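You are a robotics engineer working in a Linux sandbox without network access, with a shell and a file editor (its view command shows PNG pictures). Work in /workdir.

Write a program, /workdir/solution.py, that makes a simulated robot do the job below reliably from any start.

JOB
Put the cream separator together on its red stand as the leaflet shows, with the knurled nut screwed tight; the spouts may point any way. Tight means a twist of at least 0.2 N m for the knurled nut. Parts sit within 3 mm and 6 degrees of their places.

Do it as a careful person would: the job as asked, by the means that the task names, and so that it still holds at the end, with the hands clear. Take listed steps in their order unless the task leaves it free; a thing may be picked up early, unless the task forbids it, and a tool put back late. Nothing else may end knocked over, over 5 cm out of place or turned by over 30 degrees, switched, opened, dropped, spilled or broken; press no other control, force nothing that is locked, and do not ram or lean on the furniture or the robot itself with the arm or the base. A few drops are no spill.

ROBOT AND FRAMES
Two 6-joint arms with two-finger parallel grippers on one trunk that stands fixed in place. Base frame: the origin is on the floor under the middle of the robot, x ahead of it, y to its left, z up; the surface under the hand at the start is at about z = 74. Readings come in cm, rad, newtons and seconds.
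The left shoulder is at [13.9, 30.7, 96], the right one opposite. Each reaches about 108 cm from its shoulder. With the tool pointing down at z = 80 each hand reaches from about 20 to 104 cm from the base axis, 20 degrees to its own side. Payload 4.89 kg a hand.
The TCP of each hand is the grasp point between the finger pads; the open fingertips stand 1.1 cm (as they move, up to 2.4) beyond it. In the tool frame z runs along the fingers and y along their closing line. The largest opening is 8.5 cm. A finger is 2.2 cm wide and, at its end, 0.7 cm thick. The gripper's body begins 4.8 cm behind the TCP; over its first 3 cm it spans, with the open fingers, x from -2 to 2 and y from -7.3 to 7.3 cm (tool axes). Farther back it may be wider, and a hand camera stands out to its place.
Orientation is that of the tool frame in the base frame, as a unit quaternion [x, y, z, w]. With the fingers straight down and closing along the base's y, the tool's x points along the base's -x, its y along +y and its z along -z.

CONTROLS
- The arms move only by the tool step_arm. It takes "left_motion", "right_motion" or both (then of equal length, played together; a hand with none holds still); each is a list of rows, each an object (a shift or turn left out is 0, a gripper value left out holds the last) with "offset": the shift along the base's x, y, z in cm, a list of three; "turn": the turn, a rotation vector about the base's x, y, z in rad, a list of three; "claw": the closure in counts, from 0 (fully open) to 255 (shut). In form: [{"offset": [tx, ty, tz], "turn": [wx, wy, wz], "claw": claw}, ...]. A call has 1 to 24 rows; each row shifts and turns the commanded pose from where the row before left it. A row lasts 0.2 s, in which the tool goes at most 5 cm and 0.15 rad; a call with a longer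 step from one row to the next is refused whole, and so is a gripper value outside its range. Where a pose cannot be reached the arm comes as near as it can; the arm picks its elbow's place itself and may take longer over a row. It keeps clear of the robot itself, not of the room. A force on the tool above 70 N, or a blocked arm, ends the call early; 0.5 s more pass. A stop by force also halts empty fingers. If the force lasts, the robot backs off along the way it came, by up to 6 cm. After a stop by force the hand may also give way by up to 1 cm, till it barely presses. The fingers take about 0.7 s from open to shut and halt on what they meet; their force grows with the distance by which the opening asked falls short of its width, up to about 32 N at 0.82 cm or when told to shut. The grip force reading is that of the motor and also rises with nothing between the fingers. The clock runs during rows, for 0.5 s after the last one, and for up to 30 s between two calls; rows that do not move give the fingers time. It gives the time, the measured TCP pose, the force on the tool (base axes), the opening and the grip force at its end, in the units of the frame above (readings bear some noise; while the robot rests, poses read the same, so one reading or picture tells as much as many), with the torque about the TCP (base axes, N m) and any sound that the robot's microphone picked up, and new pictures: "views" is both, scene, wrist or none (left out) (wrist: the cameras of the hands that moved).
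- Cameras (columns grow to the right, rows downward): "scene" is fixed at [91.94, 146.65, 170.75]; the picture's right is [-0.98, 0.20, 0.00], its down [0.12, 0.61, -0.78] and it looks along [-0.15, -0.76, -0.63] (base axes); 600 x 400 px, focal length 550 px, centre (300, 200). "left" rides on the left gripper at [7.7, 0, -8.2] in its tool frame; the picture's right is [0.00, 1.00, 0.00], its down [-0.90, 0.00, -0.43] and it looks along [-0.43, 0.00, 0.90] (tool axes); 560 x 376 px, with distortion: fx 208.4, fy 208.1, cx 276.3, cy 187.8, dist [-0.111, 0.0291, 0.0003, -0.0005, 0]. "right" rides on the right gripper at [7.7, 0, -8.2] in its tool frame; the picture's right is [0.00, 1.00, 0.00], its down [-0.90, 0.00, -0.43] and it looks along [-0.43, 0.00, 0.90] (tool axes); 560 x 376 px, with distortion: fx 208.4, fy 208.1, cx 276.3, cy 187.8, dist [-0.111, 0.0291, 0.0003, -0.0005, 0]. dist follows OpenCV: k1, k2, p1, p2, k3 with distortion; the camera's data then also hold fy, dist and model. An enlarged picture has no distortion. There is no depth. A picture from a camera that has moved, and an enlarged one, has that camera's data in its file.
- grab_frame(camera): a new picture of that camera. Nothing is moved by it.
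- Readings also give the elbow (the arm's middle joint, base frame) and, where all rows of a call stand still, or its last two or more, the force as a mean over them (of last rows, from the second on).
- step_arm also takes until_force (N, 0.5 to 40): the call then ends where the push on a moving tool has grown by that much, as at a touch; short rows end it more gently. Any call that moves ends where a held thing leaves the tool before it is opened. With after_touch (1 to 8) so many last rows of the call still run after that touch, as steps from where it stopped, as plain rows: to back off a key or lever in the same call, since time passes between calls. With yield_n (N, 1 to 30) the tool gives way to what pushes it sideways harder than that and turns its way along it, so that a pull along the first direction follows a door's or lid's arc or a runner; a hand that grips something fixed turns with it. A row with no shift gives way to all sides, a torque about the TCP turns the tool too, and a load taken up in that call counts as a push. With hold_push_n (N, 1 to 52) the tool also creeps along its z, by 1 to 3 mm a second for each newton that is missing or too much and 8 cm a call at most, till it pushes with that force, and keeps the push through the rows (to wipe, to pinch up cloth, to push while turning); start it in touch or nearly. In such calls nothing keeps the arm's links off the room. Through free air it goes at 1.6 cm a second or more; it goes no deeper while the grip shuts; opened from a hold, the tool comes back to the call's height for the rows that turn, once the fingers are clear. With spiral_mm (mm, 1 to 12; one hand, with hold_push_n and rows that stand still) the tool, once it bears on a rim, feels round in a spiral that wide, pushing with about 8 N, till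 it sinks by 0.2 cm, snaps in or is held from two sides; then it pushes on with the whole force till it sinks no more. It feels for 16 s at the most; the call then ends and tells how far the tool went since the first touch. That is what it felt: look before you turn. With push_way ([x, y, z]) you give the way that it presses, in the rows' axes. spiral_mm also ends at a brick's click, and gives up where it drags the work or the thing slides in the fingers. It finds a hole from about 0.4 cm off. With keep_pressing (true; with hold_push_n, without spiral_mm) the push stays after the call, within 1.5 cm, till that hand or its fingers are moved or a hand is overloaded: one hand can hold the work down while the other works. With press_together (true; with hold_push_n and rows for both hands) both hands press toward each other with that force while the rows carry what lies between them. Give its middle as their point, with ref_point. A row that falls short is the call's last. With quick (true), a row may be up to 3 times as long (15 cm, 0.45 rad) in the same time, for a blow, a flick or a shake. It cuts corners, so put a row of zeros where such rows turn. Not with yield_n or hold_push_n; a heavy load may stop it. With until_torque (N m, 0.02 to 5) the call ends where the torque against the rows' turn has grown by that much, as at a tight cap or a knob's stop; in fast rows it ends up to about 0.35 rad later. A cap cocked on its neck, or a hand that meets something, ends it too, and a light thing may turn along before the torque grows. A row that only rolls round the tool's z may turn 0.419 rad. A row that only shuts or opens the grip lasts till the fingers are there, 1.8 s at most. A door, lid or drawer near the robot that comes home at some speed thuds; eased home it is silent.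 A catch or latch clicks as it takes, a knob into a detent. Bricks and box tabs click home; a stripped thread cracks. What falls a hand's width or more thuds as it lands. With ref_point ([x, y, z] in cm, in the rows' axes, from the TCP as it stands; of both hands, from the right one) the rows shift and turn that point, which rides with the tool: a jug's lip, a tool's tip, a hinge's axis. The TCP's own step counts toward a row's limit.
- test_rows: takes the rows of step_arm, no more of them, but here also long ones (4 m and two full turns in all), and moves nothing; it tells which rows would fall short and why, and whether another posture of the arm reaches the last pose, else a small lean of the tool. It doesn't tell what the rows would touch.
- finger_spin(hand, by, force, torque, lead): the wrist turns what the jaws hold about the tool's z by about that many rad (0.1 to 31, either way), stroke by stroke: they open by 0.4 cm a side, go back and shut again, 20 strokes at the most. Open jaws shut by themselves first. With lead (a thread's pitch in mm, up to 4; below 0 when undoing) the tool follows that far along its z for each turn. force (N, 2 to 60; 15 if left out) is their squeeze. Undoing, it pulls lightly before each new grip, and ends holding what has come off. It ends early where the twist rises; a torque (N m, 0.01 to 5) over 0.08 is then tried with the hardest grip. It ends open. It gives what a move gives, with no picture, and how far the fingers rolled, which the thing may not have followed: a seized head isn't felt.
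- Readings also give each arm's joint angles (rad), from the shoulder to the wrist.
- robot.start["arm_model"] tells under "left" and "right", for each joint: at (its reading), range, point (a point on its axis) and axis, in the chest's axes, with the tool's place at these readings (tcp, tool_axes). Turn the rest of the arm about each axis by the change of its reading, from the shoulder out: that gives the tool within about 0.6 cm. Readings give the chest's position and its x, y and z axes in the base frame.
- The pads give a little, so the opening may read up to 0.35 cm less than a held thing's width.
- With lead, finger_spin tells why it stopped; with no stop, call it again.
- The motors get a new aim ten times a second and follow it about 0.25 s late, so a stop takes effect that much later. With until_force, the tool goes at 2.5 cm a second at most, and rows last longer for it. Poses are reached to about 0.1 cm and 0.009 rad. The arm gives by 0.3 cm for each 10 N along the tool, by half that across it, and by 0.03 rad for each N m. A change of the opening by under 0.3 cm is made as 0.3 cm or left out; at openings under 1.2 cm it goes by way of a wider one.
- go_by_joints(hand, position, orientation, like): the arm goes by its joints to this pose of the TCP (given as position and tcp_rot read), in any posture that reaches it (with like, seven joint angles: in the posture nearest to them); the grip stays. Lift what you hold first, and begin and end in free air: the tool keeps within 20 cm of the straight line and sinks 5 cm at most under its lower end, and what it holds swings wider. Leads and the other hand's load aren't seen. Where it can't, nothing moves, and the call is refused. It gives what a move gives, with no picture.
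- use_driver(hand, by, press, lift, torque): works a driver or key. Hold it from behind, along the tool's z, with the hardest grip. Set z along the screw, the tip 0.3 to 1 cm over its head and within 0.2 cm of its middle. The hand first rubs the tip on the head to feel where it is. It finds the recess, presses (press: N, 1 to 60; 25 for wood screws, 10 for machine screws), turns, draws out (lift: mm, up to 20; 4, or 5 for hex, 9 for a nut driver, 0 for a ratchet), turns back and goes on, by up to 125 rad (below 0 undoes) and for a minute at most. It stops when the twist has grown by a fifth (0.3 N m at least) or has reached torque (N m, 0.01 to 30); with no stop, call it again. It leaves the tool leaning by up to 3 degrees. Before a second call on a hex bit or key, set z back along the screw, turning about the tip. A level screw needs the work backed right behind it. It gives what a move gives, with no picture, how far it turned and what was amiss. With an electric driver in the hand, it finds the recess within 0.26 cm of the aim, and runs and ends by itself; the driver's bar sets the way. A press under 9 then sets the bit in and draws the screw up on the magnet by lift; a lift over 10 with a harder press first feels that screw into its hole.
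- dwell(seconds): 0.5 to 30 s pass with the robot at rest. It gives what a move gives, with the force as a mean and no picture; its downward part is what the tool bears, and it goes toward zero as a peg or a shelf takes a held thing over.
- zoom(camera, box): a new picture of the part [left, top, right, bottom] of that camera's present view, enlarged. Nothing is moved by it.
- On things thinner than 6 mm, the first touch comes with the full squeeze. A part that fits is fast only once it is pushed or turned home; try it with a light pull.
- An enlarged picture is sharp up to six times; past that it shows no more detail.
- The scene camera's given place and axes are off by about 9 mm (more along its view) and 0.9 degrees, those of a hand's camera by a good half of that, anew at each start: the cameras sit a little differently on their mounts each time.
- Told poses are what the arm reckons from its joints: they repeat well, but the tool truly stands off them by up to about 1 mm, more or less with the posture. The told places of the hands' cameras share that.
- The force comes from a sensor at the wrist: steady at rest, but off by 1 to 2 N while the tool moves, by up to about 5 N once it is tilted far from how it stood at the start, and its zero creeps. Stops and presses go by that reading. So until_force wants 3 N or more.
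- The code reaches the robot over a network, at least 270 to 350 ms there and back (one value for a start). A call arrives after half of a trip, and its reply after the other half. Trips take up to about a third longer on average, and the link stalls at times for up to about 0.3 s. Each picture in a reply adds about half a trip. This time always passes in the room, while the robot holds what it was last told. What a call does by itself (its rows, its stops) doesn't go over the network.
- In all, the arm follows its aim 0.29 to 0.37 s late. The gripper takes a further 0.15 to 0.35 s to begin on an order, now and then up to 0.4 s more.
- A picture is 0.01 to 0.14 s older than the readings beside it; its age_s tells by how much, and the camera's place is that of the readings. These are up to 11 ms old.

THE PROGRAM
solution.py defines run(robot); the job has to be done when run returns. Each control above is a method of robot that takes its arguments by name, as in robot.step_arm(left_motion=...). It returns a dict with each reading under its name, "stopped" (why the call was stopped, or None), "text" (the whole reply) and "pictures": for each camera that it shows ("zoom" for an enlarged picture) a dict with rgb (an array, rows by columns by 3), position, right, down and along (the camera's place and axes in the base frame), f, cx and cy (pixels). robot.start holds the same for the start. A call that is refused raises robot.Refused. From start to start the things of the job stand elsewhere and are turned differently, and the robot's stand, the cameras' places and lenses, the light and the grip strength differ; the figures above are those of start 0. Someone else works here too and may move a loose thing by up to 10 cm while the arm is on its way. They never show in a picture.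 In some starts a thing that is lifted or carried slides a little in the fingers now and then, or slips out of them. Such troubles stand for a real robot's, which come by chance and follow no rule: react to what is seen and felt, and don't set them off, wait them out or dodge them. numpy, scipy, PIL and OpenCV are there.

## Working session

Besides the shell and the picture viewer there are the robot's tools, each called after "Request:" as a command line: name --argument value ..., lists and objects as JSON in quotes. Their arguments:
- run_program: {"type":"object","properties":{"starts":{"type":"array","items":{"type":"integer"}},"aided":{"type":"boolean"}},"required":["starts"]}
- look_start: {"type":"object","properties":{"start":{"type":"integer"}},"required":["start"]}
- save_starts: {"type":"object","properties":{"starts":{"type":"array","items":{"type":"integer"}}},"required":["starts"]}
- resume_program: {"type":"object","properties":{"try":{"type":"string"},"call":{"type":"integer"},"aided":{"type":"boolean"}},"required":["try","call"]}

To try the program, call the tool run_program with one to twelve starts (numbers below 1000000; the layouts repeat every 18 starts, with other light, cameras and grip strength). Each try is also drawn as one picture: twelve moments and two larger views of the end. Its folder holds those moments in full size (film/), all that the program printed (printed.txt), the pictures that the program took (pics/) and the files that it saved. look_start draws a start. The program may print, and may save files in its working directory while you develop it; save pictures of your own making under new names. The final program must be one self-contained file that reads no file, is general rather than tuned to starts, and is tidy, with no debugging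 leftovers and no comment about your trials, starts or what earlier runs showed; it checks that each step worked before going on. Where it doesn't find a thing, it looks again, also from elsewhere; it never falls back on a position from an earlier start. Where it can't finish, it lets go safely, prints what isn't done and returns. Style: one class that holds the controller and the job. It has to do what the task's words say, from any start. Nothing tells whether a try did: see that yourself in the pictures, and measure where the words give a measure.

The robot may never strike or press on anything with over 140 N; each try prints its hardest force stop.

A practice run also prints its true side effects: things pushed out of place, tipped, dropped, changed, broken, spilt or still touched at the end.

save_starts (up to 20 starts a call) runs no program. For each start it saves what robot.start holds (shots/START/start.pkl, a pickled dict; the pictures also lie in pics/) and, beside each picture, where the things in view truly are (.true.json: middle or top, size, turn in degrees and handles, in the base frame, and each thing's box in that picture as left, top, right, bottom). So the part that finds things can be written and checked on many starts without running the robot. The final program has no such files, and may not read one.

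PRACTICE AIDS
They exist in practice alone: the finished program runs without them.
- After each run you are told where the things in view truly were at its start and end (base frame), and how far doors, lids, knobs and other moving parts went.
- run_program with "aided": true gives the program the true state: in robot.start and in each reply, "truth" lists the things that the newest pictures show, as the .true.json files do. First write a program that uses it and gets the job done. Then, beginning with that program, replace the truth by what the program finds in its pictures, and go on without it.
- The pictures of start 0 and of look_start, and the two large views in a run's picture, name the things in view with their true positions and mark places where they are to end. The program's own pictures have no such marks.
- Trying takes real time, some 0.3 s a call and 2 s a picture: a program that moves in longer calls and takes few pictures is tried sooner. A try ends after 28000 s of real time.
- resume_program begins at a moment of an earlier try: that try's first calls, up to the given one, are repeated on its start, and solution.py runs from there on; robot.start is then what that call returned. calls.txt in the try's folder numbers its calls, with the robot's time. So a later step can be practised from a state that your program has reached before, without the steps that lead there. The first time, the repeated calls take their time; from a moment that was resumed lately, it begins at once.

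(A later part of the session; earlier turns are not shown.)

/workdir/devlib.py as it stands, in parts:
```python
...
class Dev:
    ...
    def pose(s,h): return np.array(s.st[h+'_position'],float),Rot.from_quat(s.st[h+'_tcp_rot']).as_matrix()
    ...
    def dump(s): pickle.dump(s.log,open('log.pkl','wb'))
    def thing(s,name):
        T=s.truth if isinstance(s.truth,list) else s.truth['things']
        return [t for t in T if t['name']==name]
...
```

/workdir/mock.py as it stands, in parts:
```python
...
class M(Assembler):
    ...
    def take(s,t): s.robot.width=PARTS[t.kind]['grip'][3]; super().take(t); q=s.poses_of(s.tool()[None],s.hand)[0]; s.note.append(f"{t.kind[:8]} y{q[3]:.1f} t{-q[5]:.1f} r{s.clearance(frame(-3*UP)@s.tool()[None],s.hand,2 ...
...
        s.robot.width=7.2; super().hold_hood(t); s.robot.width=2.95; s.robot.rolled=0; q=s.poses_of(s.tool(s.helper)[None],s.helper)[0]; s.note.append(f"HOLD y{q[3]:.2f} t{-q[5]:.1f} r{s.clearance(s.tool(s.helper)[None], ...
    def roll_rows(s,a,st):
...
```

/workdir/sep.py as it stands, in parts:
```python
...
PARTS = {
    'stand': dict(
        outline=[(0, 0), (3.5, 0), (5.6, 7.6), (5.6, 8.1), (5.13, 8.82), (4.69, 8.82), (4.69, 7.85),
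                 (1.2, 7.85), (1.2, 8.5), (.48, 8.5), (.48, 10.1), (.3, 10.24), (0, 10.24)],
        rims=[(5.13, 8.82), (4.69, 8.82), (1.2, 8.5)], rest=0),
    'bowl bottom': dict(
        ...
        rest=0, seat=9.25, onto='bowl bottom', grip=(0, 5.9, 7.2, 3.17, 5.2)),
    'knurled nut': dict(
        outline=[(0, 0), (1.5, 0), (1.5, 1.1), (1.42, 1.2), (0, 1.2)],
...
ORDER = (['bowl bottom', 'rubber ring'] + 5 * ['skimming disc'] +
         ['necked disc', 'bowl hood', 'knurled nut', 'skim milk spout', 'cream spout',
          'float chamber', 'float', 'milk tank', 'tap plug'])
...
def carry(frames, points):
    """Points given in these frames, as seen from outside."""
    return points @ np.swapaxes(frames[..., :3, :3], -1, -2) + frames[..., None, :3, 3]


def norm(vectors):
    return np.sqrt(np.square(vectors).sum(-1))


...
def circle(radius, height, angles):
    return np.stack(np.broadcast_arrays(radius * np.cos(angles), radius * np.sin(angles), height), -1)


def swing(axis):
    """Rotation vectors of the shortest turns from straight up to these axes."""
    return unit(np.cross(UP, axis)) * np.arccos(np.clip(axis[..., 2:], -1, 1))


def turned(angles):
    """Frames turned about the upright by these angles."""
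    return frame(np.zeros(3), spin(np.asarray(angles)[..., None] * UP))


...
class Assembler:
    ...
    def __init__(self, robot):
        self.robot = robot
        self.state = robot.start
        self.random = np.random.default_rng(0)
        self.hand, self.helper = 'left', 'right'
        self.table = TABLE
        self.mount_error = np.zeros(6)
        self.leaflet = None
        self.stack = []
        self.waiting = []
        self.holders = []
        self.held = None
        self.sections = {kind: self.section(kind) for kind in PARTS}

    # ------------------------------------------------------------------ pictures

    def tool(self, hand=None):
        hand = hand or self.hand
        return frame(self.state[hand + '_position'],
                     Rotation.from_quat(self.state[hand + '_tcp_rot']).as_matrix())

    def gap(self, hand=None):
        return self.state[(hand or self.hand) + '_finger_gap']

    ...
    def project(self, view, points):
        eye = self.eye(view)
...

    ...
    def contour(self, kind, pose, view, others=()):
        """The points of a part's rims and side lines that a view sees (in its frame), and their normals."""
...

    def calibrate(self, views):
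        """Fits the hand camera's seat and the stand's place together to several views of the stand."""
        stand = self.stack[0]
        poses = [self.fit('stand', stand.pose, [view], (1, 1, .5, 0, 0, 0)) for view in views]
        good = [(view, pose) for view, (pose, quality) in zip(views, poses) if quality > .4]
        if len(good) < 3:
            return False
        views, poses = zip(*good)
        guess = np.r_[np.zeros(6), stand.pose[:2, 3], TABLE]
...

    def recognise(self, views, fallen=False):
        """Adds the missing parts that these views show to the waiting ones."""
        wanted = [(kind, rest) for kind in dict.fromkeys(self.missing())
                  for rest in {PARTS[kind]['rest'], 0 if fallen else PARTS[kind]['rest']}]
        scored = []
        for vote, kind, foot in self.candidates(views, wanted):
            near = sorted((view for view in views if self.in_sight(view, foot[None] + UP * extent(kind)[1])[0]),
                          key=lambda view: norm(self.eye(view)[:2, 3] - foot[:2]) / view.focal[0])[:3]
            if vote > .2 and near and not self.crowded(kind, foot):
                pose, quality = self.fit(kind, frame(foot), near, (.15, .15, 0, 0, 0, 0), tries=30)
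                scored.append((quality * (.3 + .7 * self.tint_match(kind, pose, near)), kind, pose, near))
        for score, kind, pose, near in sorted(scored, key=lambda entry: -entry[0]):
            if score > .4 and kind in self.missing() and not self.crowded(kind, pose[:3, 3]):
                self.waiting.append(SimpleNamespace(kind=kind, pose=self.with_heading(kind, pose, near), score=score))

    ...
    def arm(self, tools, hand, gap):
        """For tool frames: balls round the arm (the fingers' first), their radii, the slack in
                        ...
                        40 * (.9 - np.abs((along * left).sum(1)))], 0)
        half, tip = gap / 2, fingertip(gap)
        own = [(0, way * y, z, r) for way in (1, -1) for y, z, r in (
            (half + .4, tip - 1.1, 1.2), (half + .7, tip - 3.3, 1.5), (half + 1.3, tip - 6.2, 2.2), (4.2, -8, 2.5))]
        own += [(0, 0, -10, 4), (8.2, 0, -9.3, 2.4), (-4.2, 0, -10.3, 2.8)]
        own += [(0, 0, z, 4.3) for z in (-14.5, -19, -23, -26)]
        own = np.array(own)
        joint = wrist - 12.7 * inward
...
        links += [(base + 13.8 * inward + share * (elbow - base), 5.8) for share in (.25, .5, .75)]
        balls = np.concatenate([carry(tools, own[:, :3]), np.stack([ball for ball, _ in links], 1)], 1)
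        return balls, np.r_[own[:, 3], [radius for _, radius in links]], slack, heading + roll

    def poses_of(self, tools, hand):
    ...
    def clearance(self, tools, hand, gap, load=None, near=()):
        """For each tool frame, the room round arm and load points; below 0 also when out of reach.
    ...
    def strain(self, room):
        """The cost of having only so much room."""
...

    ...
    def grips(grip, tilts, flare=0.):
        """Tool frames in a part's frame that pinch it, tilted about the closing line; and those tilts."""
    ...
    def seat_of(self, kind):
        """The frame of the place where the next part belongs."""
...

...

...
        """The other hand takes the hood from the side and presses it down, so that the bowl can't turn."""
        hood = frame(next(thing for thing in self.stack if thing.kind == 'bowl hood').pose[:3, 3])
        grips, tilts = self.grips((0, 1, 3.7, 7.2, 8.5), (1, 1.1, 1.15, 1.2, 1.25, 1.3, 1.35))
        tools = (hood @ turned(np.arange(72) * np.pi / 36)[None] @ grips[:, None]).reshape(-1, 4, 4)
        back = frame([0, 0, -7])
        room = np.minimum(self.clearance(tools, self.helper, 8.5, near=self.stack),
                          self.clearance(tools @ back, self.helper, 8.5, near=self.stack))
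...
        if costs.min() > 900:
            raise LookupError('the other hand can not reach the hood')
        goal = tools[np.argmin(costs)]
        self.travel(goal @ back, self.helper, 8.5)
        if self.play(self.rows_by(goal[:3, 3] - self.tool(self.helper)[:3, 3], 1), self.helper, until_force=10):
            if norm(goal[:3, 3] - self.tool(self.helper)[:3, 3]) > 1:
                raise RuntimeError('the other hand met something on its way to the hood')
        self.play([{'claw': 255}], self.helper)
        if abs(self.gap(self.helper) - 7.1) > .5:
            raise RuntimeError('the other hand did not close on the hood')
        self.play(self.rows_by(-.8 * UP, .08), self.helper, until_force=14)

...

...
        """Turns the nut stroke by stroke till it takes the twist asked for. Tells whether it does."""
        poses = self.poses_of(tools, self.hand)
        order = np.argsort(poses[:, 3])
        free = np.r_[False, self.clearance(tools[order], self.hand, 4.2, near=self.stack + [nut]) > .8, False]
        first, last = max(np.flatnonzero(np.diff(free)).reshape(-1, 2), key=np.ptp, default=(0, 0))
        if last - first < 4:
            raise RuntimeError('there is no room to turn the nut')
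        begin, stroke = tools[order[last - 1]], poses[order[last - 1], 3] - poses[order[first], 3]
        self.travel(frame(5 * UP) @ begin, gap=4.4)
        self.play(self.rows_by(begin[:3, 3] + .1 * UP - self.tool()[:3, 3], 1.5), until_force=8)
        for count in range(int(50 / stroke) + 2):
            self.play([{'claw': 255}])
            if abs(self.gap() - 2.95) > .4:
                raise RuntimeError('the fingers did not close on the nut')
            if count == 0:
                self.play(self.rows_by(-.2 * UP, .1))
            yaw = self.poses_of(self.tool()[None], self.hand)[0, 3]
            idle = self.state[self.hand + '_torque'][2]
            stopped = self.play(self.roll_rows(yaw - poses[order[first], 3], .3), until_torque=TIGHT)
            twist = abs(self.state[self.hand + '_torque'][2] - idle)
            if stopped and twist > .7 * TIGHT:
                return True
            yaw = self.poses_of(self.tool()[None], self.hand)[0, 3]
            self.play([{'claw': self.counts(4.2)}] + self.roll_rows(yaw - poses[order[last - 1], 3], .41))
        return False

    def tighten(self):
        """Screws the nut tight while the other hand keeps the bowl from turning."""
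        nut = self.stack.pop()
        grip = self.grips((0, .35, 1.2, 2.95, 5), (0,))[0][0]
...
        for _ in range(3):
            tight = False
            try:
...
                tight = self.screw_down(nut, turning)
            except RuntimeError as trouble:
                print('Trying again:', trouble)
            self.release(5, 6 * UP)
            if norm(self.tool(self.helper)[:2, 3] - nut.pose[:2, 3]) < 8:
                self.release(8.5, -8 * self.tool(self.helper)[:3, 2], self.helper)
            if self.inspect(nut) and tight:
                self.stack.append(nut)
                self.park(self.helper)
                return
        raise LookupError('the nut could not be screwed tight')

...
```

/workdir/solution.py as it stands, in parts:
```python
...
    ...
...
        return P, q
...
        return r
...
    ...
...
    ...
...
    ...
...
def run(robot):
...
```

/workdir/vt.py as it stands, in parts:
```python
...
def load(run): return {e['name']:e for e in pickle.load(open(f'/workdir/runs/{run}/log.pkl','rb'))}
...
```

View /workdir/tmp/a.png

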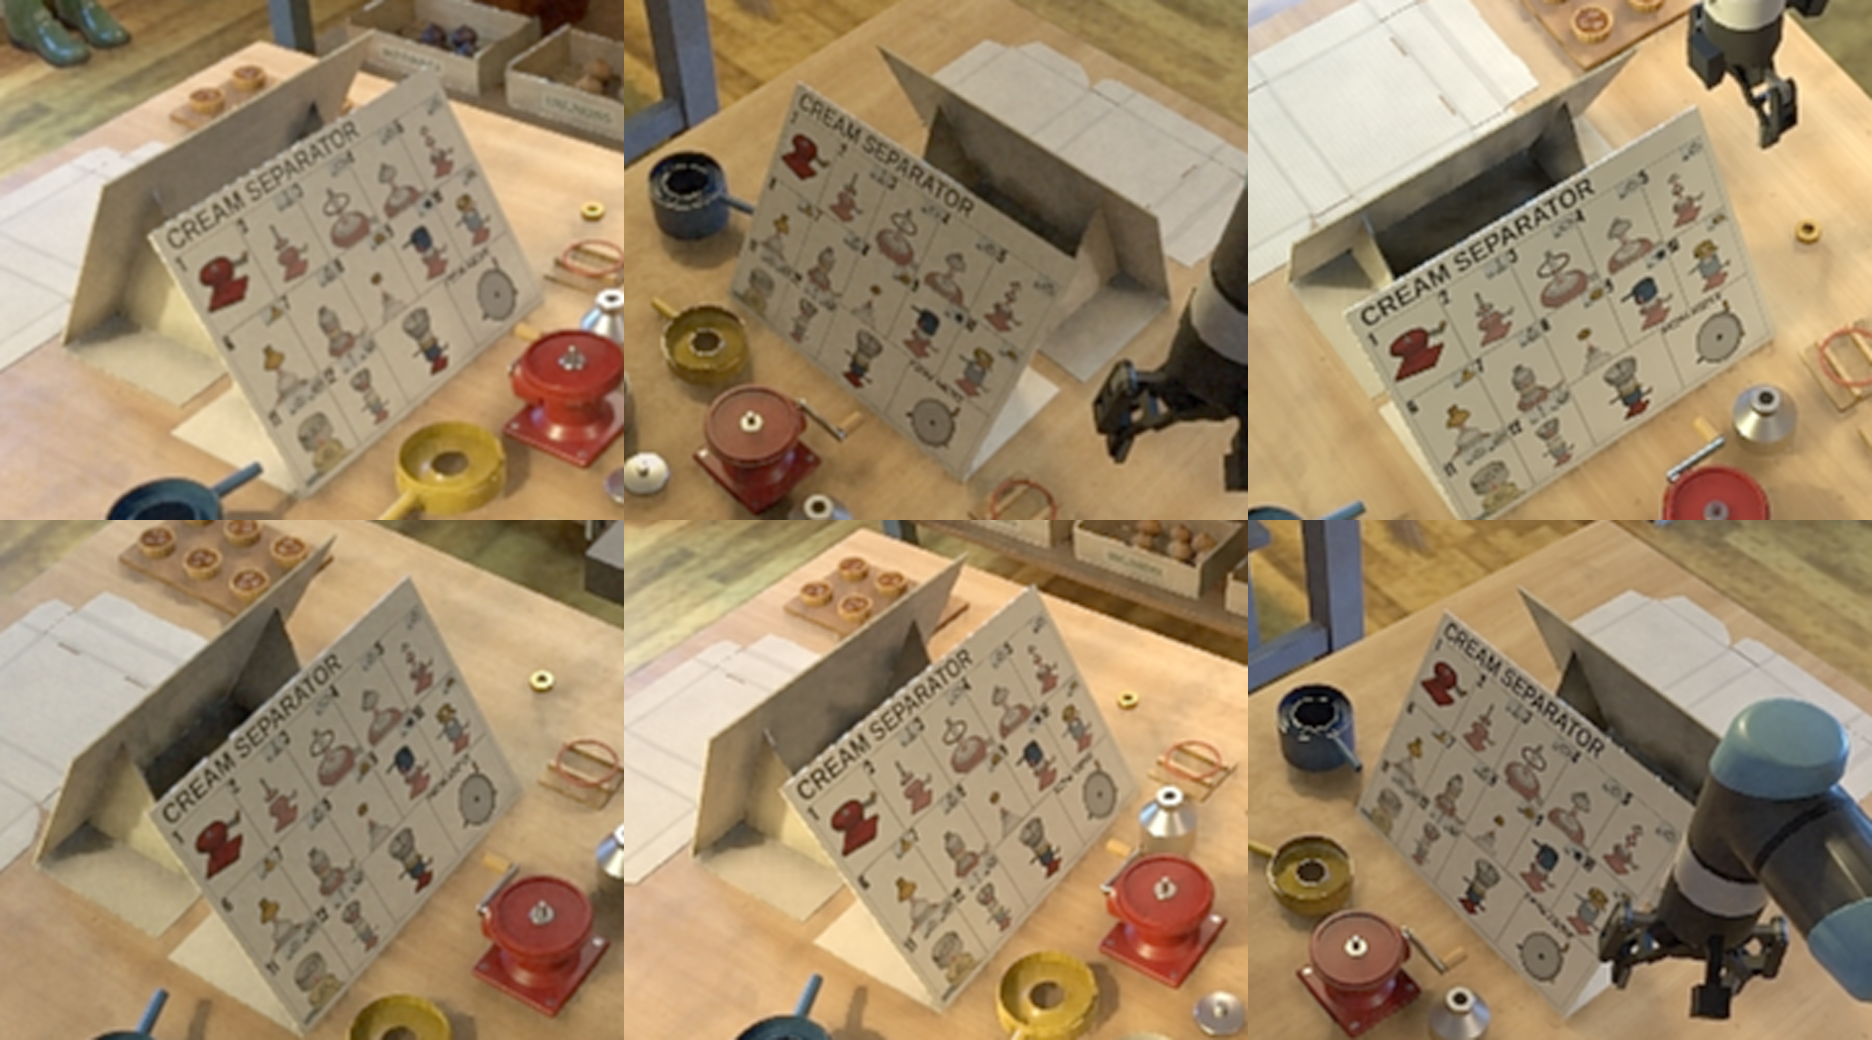

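```bash
cd /workdir
python3 - <<'E'
p='src/c_motion.py'; s=open(p).read()
s=s.replace("""        links = [(wrist + 5 * link, 4.3), (wrist - 1.5 * link, 4.6), (wrist - 6 * inward, 4.3),
                 (joint - 1.5 * inward, 4.6), (elbow, 6.5), (elbow + 13.8 * inward, 6.5)]
        links += [(joint + share * (elbow - joint), 4.4) for share in np.arange(.12, .9, .125)]""",
"""        links = [(wrist + 5 * link, 4.3), (wrist - link, 4.3), (wrist - 6 * inward, 4.3),
                 (joint - 2 * inward, 4.2), (joint + 2 * inward, 4.2), (elbow, 6.2), (elbow + 13.8 * inward, 6.5)]
        links += [(joint + share * (elbow - joint), 4.2) for share in np.arange(.12, .9, .125)]""")
open(p,'w').write(s)
p='src/d_job.py'; s=open(p).read()
s=s.replace("""        costs = self.strain(room) + 12 * np.abs(np.repeat(tilts, 72) - 1.15)
""","""        balls, radii, _, _ = self.arm(tools, self.helper, 7.2)
        sweep, sizes, _, _ = self.arm(turning, self.hand, 4.2)
        apart = norm(balls[:, :15, None, None] - sweep[:, :11]) - radii[:15, None, None] - sizes[:11]
        costs = self.strain(room) + 25 * (apart.min((1, 3)) < .9).mean(1) + 3 * np.repeat(tilts, 72)
""")
s=s.replace('''    def hold_hood(self):''','''    def hold_hood(self, turning):''')
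s=s.replace("(.9, 1, 1.1, 1.2, 1.3))","(1, 1.1, 1.15, 1.2, 1.25, 1.3, 1.35))")
s=s.replace('''    def screw_down(self, nut):
        """Turns the nut stroke by stroke till it takes the twist asked for. Tells whether it does."""
        grip = self.grips((0, .35, 1.2, 2.95, 5), (0,))[0][0]
        turns = np.arange(48) * np.pi / 24
        tools = self.seat_of(nut.kind) @ turned(turns) @ grip
''','''    def screw_down(self, nut, tools):
        """Turns the nut stroke by stroke till it takes the twist asked for. Tells whether it does."""
''')
s=s.replace('''        nut = self.stack.pop()
''','''        nut = self.stack.pop()
        grip = self.grips((0, .35, 1.2, 2.95, 5), (0,))[0][0]
        turning = self.seat_of(nut.kind) @ turned(np.arange(48) * np.pi / 24) @ grip
''')
s=s.replace("self.hold_hood()","self.hold_hood(turning)").replace("self.screw_down(nut)","self.screw_down(nut, turning)")
s=s.replace("self.clearance(tools[order], self.hand, 4.4, near","self.clearance(tools[order], self.hand, 4.2, near")
open(p,'w').write(s)
p='mock.py'; s=open(p).read()
s=s.replace("def hold_hood(s):","def hold_hood(s,t):").replace("super().hold_hood()","super().hold_hood(t)")
open(p,'w').write(s)
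E
cat > dev.py <<'E'


# ===== development wrapper (not part of the final program) =====
import pickle, time, traceback, os
np.set_printoptions(precision=2, suppress=True, linewidth=200)
exec(open('/workdir/plan.py').read())
LOG = open('log.txt', 'w')
class Counted:
    def __init__(s, robot): s.r = robot; s.start = robot.start; s.Refused = robot.Refused; s.n = 0; s.truth = None
    def __getattr__(s, name):
        def call(**k):
            s.n += 1; r = getattr(s.r, name)(**k)
            if r.get('truth'): s.truth = r['truth']
            return r
        return call
class Dev(Assembler):
    def say(s, *a): print(f"{s.robot.n:3d} {s.state['time_s']:5.0f}", *a, file=LOG, flush=True)
    def true(s, kind, p):
        T = [t for t in s.robot.truth or [] if t['name'] == kind]
        if not T: return ''
        t = min(T, key=lambda t: np.hypot(t['centre'][0] - p[0], t['centre'][1] - p[1]) + abs(t['foot_top_z'][0] - p[2]))
        return f"TRUE {t['centre'][:2]} {t['foot_top_z']} tilt {t['tilt']}"
    def view_of(s, picture, camera):
        v = super().view_of(picture, camera); v.n = s.robot.n; return v
    def fit(s, kind, pose, views, spread, axes=None, others=(), tries=2500):
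        P, q = super().fit(kind, pose, views, spread, axes, others, tries)
        if tries > 100:
            d = P[:3, 3] - pose[:3, 3]
            s.say('   fit', kind, f'q{q:.2f}', P[:3, 3], 'd', d, 'tilt', np.degrees(swing(P[:3, 2])[:2]).round(1), s.true(kind, P[:3, 3]))
            s.fits.append(dict(n=s.robot.n, kind=kind, pose=pose, P=P, q=q, spread=spread, axes=axes, others=others, cal=s.mount_error, tool=s.tool(), gap=s.gap(),
                               views=[{k: v for k, v in vars(w).items() if k != 'fields'} for w in views]))
            v = views[0]; im = v.rgb[:, :, ::-1].copy()
            for u in s.project(v, carry(P, s.contour(kind, P, v, others)[0])): cv2.circle(im, (int(round(u[0])), int(round(u[1]))), 1, (0, 255, 0), -1)
            cv2.imwrite(f"f{s.robot.n:03d}_{kind.replace(' ', '')[:9]}.png", im)
        return P, q
    def play(s, rows, hand=None, **o):
        h = hand or s.hand; r = super().play(rows, hand, **o)
        if r or o or (rows and 'claw' in rows[0] and len(rows) == 1):
            s.say('   play', h[0], len(rows), o, s.tool(h)[:3, 3], 'F', s.state[h + '_wrist_force'], 'T', s.state[h + '_torque'], 'gap', s.gap(h), '| STOP ' + r[:110] if r else '')
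        for line in s.state.get('text', '').split('\n') if rows else []:
            if 'sound' in line.lower() or 'heard' in line.lower() or 'short' in line.lower(): s.say('   text', line[:200])
        return r
    def recognise(s, views, fallen=False):
        n = len(s.waiting); super().recognise(views, fallen)
        s.say('recognise', '|'.join(f'{t.kind[:8]} {t.score:.2f} {t.pose[0,3]:.1f},{t.pose[1,3]:.1f}' for t in s.waiting[n:]), 'MISSING', s.missing())
        s.seen.append([{k: v for k, v in vars(w).items() if k != 'fields'} for w in views])
    def calibrate(s, views):
        r = super().calibrate(views); s.say('calibrate', r, s.stack[0].pose[:3, 3], s.mount_error * [1, 1, 1, 57, 57, 57]); return r
    def find_leaflet(s, views):
        r = super().find_leaflet(views); s.say('leaflet', round(r, 2), s.leaflet[:2, 3], np.degrees(np.arctan2(*s.leaflet[1::-1, 0])).round(1)); return r
    def plan_grip(s, thing):
        g = super().plan_grip(thing); s.say('  grip', thing.kind, s.poses_of((thing.pose @ g)[None], s.hand)[0]); return g
    def lower(s, d, f):
        r = super().lower(d, f); s.say('  lowered', r, 'foot over table %.2f' % ((s.tool() @ s.held.grip)[2, 3] - s.table), 'seat %.2f' % (s.seat_of(s.held.kind)[2, 3] - s.table)); return r
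    def inspect(s, thing, lifted=0.):
        r = super().inspect(thing, lifted); s.say('  inspect', thing.kind, r, 'miss', thing.pose[:3, 3] - s.seat_of(thing.kind)[:3, 3]); return r
    def save(s, name):
        pickle.dump({k: v for k, v in vars(s).items() if k not in ('robot', 'state', 'sections', 'fits', 'seen')}, open(f'state{s.robot.n + s.base:03d}_{name}.pkl', 'wb'))
    def add(s, kind):
        if s.skip: s.skip -= 1; return
        s.say('ADD', kind); s.save(kind.replace(' ', '')); s.slack = SLACK.get(kind, s.slack0); super().add(kind)
    def tighten(s):
        if len(s.stack) - 1 > ORDER.index('knurled nut') + 1 or s.no_tighten: return
        s.say('TIGHTEN'); s.save('tighten'); super().tighten()
    def missing(s):
        kinds = list(FULL)
        for t in s.stack[1:] + s.waiting: kinds.remove(t.kind)
        return kinds
    def survey(s):
        if not RESUME: return super().survey()
        vars(s).update({k: v for k, v in pickle.load(open(RESUME, 'rb')).items() if k not in ('skip', 'no_tighten', 'base', 'slack0')})
        s.skip = len(s.stack) - 1; s.base = int(os.path.basename(RESUME)[5:8]); s.no_tighten = 'tighten' not in RESUME and 'knurled nut' in [t.kind for t in s.stack]
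FULL = list(ORDER)
_print = print
def run(robot):
    global print
    which = None
    for n in range(18):
        if np.allclose(pickle.load(open(f'/workdir/shots/{n}/start.pkl', 'rb'))['pictures']['scene']['position'], robot.start['pictures'].get('scene', {}).get('position', 0), atol=.02): which = n
    d = Dev(Counted(robot)); d.fits = []; d.seen = []; d.skip = 0; d.base = 0; d.no_tighten = False; d.slack0 = .25
    tweak(which, d)
    def both(*a, **k):
        _print(*a, **k)
        if 'file' not in k: d.say('PRINT', *a)
    print = both
    try: d.run()
    except Exception: d.say(traceback.format_exc())
    d.save('end'); d.say('END')
    pickle.dump(d.fits, open('fits.pkl', 'wb')); pickle.dump(d.seen, open('seen.pkl', 'wb'))
    _print(' ' * 1500)
E
cat > plan.py <<'E'
RESUME = None
SLACK = {k: 1.2 for k in ('skim milk spout', 'cream spout', 'float chamber', 'float', 'milk tank', 'tap plug')}
SLACK.update({'bowl hood': .4, 'knurled nut': .4})
def tweak(which, d):
    if which == 1: ORDER[:] = ['bowl bottom', 'bowl hood', 'knurled nut']; PARTS['bowl hood']['seat'] = 9.0; PARTS['knurled nut']['seat'] = 16.3
    if which == 2: ORDER[:] = ORDER[10:]
    if which == 5: ORDER[:] = ORDER[:3]
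E
cat > build.sh <<'E'
#!/bin/sh
cd /workdir; cat src/*.py > sep.py
if [ "$1" = final ]; then cp sep.py solution.py; else cat sep.py dev.py > solution.py; fi
python3 -m py_compile solution.py
E
chmod +x build.sh; ./build.sh; python3 mock.py 0 1 2 5 2>&1 | cut -c1-900
```

```text
The separator is put together.
0 t=519 calls=149 cpu=7 bowl bot y-0.7 t-0.0 r6.8|rubber r y0.8 t-0.8 r1.6|skimming y0.0 t-0.2 r3.9|skimming y0.3 t-0.0 r4.2|skimming y0.0 t-0.0 r3.8|skimming y0.3 t-0.0 r4.3|skimming y-0.3 t-0.0 r4.2|necked d y-0.3 t-0.0 r5.6|bowl hoo y0.0 t-0.0 r3.2|knurled  y0.5 t-0.0 r4.2|HOLD y0.00 t1.2 r1.1|stroke 5.9|skim mil y-2.4 t-0.8 r6.1|cream sp y-2.7 t-0.0 r3.3|float ch y-2.5 t-0.0 r4.3|float y-2.0 t-0.0 r1.4|milk tan y-1.8 t-0.0 r14.6|tap plug y-1.9 t-0.0 r9.6
The separator is put together.
1 t=522 calls=149 cpu=7 bowl bot y-0.7 t-0.0 r7.7|rubber r y1.2 t-0.8 r2.6|skimming y1.7 t-0.2 r3.9|skimming y1.4 t-0.0 r4.3|skimming y1.7 t-0.0 r3.9|skimming y1.4 t-0.0 r4.2|skimming y2.0 t-0.0 r4.1|necked d y2.0 t-0.0 r5.8|bowl hoo y1.0 t-0.0 r4.0|knurled  y1.2 t-0.0 r6.6|HOLD y0.00 t1.2 r2.0|stroke 5.9|skim mil y-2.5 t-0.8 r4.5|cream sp y-2.6 t-0.0 r4.1|float ch y-2.4 t-0.0 r3.6|float y-2.0 t-0.0 r0.9|milk tan y-1.8 t-0.0 r14.6|tap plug y-1.7 t-0.0 r8.5
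Trying again: there is no clear way for the left hand
Trying again: there is no clear way for the left hand
Trying again: there is no clear way for the left hand
Trying again: there is no clear way for the left hand
Trying again: there is no clear way for the left hand
Trying again: there is no clear way for the left hand
Trying again: there is no clear way for the left hand
Not finished: the skim milk spout could not be fitted. Not fitted: skim milk spout, cream spout, float chamber, float, milk tank, tap plug.
2 t=395 calls=112 cpu=9 bowl bot y-0.7 t-0.0 r6.9|rubber r y-2.4 t-0.8 r4.5|skimming y-0.1 t-0.2 r4.0|skimming y0.2 t-0.0 r4.2|skimming y-0.1 t-0.0 r3.8|skimming y0.2 t-0.0 r4.2|skimming y-0.3 t-0.0 r4.3|necked d y-0.3 t-0.0 r5.7|bowl hoo y-0.3 t-0.0 r4.2|knurled  y-0.3 t-0.0 r6.1|HOLD y0.00 t1.2 r2.0|stroke 5.9|skim mil y-2.5 t-0.8 r3.6
The separator is put together.
5 t=525 calls=149 cpu=6 bowl bot y-1.1 t-0.0 r7.7|rubber r y0.9 t-0.8 r3.1|skimming y0.1 t-0.2 r3.9|skimming y0.3 t-0.0 r4.2|skimming y0.1 t-0.0 r3.9|skimming y0.3 t-0.0 r4.2|skimming y-0.2 t-0.0 r4.2|necked d y-0.2 t-0.0 r5.7|bowl hoo y0.2 t-0.0 r2.0|knurled  y0.2 t-0.0 r7.1|HOLD y0.00 t1.2 r2.0|stroke 5.9|skim mil y-2.4 t-0.6 r2.1|cream sp y-1.8 t-0.0 r3.3|float ch y-1.9 t-0.0 r8.2|float y-1.8 t-0.0 r3.9|milk tan y-1.8 t-0.0 r14.6|tap plug y-1.8 t-0.0 r9.1
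```

```bash
cd /workdir; ls; wc -l src/*.py dev.py plan.py mock.py; cat src/a_head.py
```

```text
__pycache__
build.sh
dev.py
devlib.py
e1.py
e2.py
e3.py
e4.py
e5.py
e6.py
geo.py
mock.py
montage.py
pics
plan.py
runs
sep.py
shots
solution.py
src
start0
t1.py
t2.py
t3.py
t4.py
t5.py
t6.py
t7.py
t8.py
t9.py
tmp
vt.py
  172 src/a_head.py
  385 src/b_vision.py
  300 src/c_motion.py
  308 src/d_job.py
   90 dev.py
    7 plan.py
   44 mock.py
 1306 total
"""Puts the cream separator together on its red stand, in the leaflet's order.

Every part is a body of revolution, so it is found and measured by the circles that it shows
to the hand camera. Lengths are in cm. A frame is a 4 x 4 matrix; a part's frame lies in the
middle of its foot. A tool pose is (x, y, z, yaw, lean about x, lean about y), with the yaw
unwrapped so that the last wrist joint stays within its range between two poses.
"""
import itertools
from types import SimpleNamespace

import cv2
import numpy as np
from scipy.optimize import least_squares
from scipy.spatial.transform import Rotation
from scipy.special import jv

# outline: the section (radius, height); rims: the circles that show as edges;
# rest, seat: the foot's height over the table while waiting and when fitted;
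# onto: the part that guides it in; holder: (radius, height) of what it waits on, cues: its circles;
# grip: radius of the pinched wall (0: across the middle), lowest and highest point of the
# pads' contact, width held, opening before; pipe: (height, length) of a spout's pipe.
PARTS = {
    'stand': dict(
        outline=[(0, 0), (3.5, 0), (5.6, 7.6), (5.6, 8.1), (5.13, 8.82), (4.69, 8.82), (4.69, 7.85),
                 (1.2, 7.85), (1.2, 8.5), (.48, 8.5), (.48, 10.1), (.3, 10.24), (0, 10.24)],
        rims=[(5.13, 8.82), (4.69, 8.82), (1.2, 8.5)], rest=0),
    'bowl bottom': dict(
        outline=[(0, 0), (3.9, 0), (3.9, .45), (3.25, .45), (3.1, 1.1), (1.15, 1.1), (1.15, 3), (.8, 3),
                 (.8, 7.95), (.75, 9.3), (0, 9.3)],
        rims=[(3.9, .45), (3.1, 1.1), (.75, 9.3), (.47, 9.3)],
        rest=0, seat=8.5, onto='stand', grip=(0, 6.2, 9.3, 1.6, 4.5)),
    'rubber ring': dict(
        outline=[(3.35, 0), (3.8, 0), (3.8, .3), (3.35, .3)], rims=[(3.8, .3), (3.35, .3)],
        rest=2, seat=8.95, onto='bowl bottom', holder=(6, 2), grip=(3.575, -.4, .3, .4, 1.8)),
    'skimming disc': dict(
        outline=[(0, 0), (2.9, 0), (2.9, .25), (1.15, 2.05), (0, 2.05)],
        rims=[(2.9, .25), (1.15, 2.05), (.85, 2.05)],
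        rest=2.45, seat=9.9, onto='bowl bottom', holder=(1, 5.2), grip=(0, -.6, 1, 5.76, 7.2)),
    'necked disc': dict(
        outline=[(0, 0), (2.9, 0), (2.9, .25), (1.15, 2.05), (1.15, 3.6), (0, 3.6)],
        rims=[(2.9, .25), (1.15, 3.6), (.85, 3.6)],
        rest=2.45, seat=12.4, onto='bowl bottom', holder=(1, 5.2), grip=(0, 2.25, 3.6, 2.3, 4.5)),
    'bowl hood': dict(
        outline=[(0, 0), (3.6, 0), (3.6, 3.7), (1.6, 5.73), (1.6, 7.1), (1.5, 7.2), (0, 7.2)],
        rims=[(3.6, 3.7), (3.6, 0), (1.5, 7.2), (.85, 7.2)],
        rest=0, seat=9.25, onto='bowl bottom', grip=(0, 5.9, 7.2, 3.17, 5.2)),
    'knurled nut': dict(
        outline=[(0, 0), (1.5, 0), (1.5, 1.1), (1.42, 1.2), (0, 1.2)],
        rims=[(1.42, 1.2), (.82, 1.2), (1.5, 0)],
        rest=0, seat=16.45, onto='bowl bottom', grip=(0, .25, 1.2, 2.95, 5)),
    'skim milk spout': dict(
        outline=[(5.2, 0), (5.55, 0), (5.55, 6.6), (5.45, 6.75), (5.15, 7.08), (4.9, 7.08), (5.1, 4.2),
                 (3.25, 6.06), (3.05, 6.06), (5.2, 3.6)],
        rims=[(5.12, 7.08), (3.25, 6.06), (3.05, 6.06), (5.55, 0)],
        rest=0, seat=8.1, onto='stand', grip=(5.25, 5.75, 7.08, .75, 1.9), pipe=(4.6, 11.6)),
    'cream spout': dict(
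        outline=[(5.2, 0), (5.55, 0), (5.55, 2.8), (5.15, 3.24), (4.9, 3.24), (5.1, 1), (1.97, 1.98),
                 (1.97, 1.7), (5.2, .5)],
        rims=[(5.15, 3.24), (1.97, 1.98), (5.55, 0)],
        rest=0, seat=14.4, onto='skim milk spout', grip=(5.3, 1.75, 3.24, .77, 2.2), pipe=(1.2, 10.6)),
    'float chamber': dict(
        outline=[(5.2, 0), (5.6, 0), (5.6, 4), (5.2, 4.65), (4.95, 4.65), (5.1, 1.47), (3.3, 1.47),
                 (3.3, 2.4), (3.1, 2.4), (3.1, 1.47), (0, 1.47), (0, 1.2), (5.2, 1.2)],
        rims=[(5.2, 4.65), (3.22, 2.4), (.27, 1.47), (5.6, 0)],
        rest=0, seat=16.85, onto='cream spout', grip=(5.3, 2.85, 4.65, .72, 2.2)),
    'float': dict(
        outline=[(0, 0), (2.8, 0), (2.8, 1.1), (2.73, 1.2), (.65, 1.2), (.65, 2.7), (.55, 2.8), (0, 2.8)],
        rims=[(2.73, 1.2), (2.8, 0), (.55, 2.8)],
        rest=0, seat=18.3, onto='float chamber', grip=(0, 1.45, 2.8, 1.3, 3.2)),
    'milk tank': dict(
        outline=[(0, 0), (5.5, 0), (8.3, 4), (9.15, 7.95), (8.85, 7.95), (8, 4), (5.3, .95), (1.12, .95),
                 (1.12, 2.9), (0, 2.9)],
        rims=[(9.1, 7.95), (1.12, 2.9), (.72, 2.9)],
        rest=0, seat=19.9, onto='float chamber', grip=(8.6, 5.45, 7.95, .53, 2.4), flare=.17),
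    'tap plug': dict(
        outline=[(0, 0), (.6, 0), (.6, 1.2), (.4, 1.5), (.4, 7.8), (.9, 7.8), (.9, 9.15), (.57, 9.5), (0, 9.5)],
        rims=[(.9, 9.15), (.9, 7.8)], cues=[(2.2, -.1), (1.2, 2.05)],
        rest=.8, seat=20.3, onto='milk tank', holder=(2.2, 2.9), grip=(0, 7.7, 9.5, 1.8, 4)),
}
ORDER = (['bowl bottom', 'rubber ring'] + 5 * ['skimming disc'] +
         ['necked disc', 'bowl hood', 'knurled nut', 'skim milk spout', 'cream spout',
          'float chamber', 'float', 'milk tank', 'tap plug'])
# Where a part shows its colour (radius, height), and that colour against the table's as the
# logarithms of red to green, blue to green and brightness.
STEEL = (-.18, .3, .05)
TINTS = {
    'bowl bottom': (2.3, 1.1, STEEL), 'rubber ring': (3.57, .3, (.37, 0, -.4)),
    'skimming disc': (2, 1.2, STEEL), 'necked disc': (2, 1.2, (.08, -.6, -.5)),
    'bowl hood': (2.6, 4.75, STEEL), 'knurled nut': (1.15, 1.2, (0, -.2, -.1)),
    'skim milk spout': (4, 5.4, (-.5, .6, -1.1)), 'cream spout': (3.2, 1.65, (0, -.55, -.2)),
    'float chamber': (2, 1.47, STEEL), 'float': (1.8, 1.2, STEEL),
    'milk tank': (4, 1, STEEL), 'tap plug': (.6, 9.5, (-.05, .1, -1)),
}
LEAFLET = (21.25, 12.5, 27.3)  # half its width, how far back and how high its top edge is
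DISC_PITCH = .5                # how much higher each skimming disc sits than the last
TIGHT = .35                    # N m on the nut; the job asks for 0.2
TABLE = 74.0                   # first guess of the table's height
DOWN = np.diag([-1., 1., -1.])
UP = np.array([0., 0., 1.])


def spin(vector):
    """Rotation matrices of rotation vectors."""
    vector = np.asarray(vector, float)
    return Rotation.from_rotvec(vector.reshape(-1, 3)).as_matrix().reshape(vector.shape + (3,))


def frame(origin, axes=np.eye(3)):
    origin, axes = np.asarray(origin, float), np.asarray(axes, float)
    result = np.zeros(np.broadcast_shapes(origin.shape[:-1], axes.shape[:-2]) + (4, 4))
    result[..., :3, :3], result[..., :3, 3], result[..., 3, 3] = axes, origin, 1
    return result


def carry(frames, points):
    """Points given in these frames, as seen from outside."""
    return points @ np.swapaxes(frames[..., :3, :3], -1, -2) + frames[..., None, :3, 3]


def norm(vectors):
    return np.sqrt(np.square(vectors).sum(-1))


def unit(vectors):
    return vectors / (norm(vectors)[..., None] + 1e-9)


def circle(radius, height, angles):
    return np.stack(np.broadcast_arrays(radius * np.cos(angles), radius * np.sin(angles), height), -1)


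def swing(axis):
    """Rotation vectors of the shortest turns from straight up to these axes."""
    return unit(np.cross(UP, axis)) * np.arccos(np.clip(axis[..., 2:], -1, 1))


def turned(angles):
    """Frames turned about the upright by these angles."""
    return frame(np.zeros(3), spin(np.asarray(angles)[..., None] * UP))


def tool_frames(poses):
    lean = np.concatenate([poses[..., 4:], np.zeros_like(poses[..., :1])], -1)
    return frame(poses[..., :3], spin(poses[..., 3:4] * UP) @ spin(lean) @ DOWN)


def fingertip(gap):
    """How far the fingertips stand beyond the TCP at this opening."""
    return 5.715 * np.sqrt(1 - (gap / 11.43 - .1028) ** 2) - 3.283


def extent(kind):
    """A part's radius and height."""
    return np.max(PARTS[kind]['outline'], 0)


class Assembler:
    """Holds the controller and the job."""

    def __init__(self, robot):
        self.robot = robot
        self.state = robot.start
        self.random = np.random.default_rng(0)
        self.hand, self.helper = 'left', 'right'
        self.table = TABLE
        self.mount_error = np.zeros(6)
        self.leaflet = None
        self.stack = []
        self.waiting = []
        self.holders = []
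        self.held = None
        self.sections = {kind: self.section(kind) for kind in PARTS}
```

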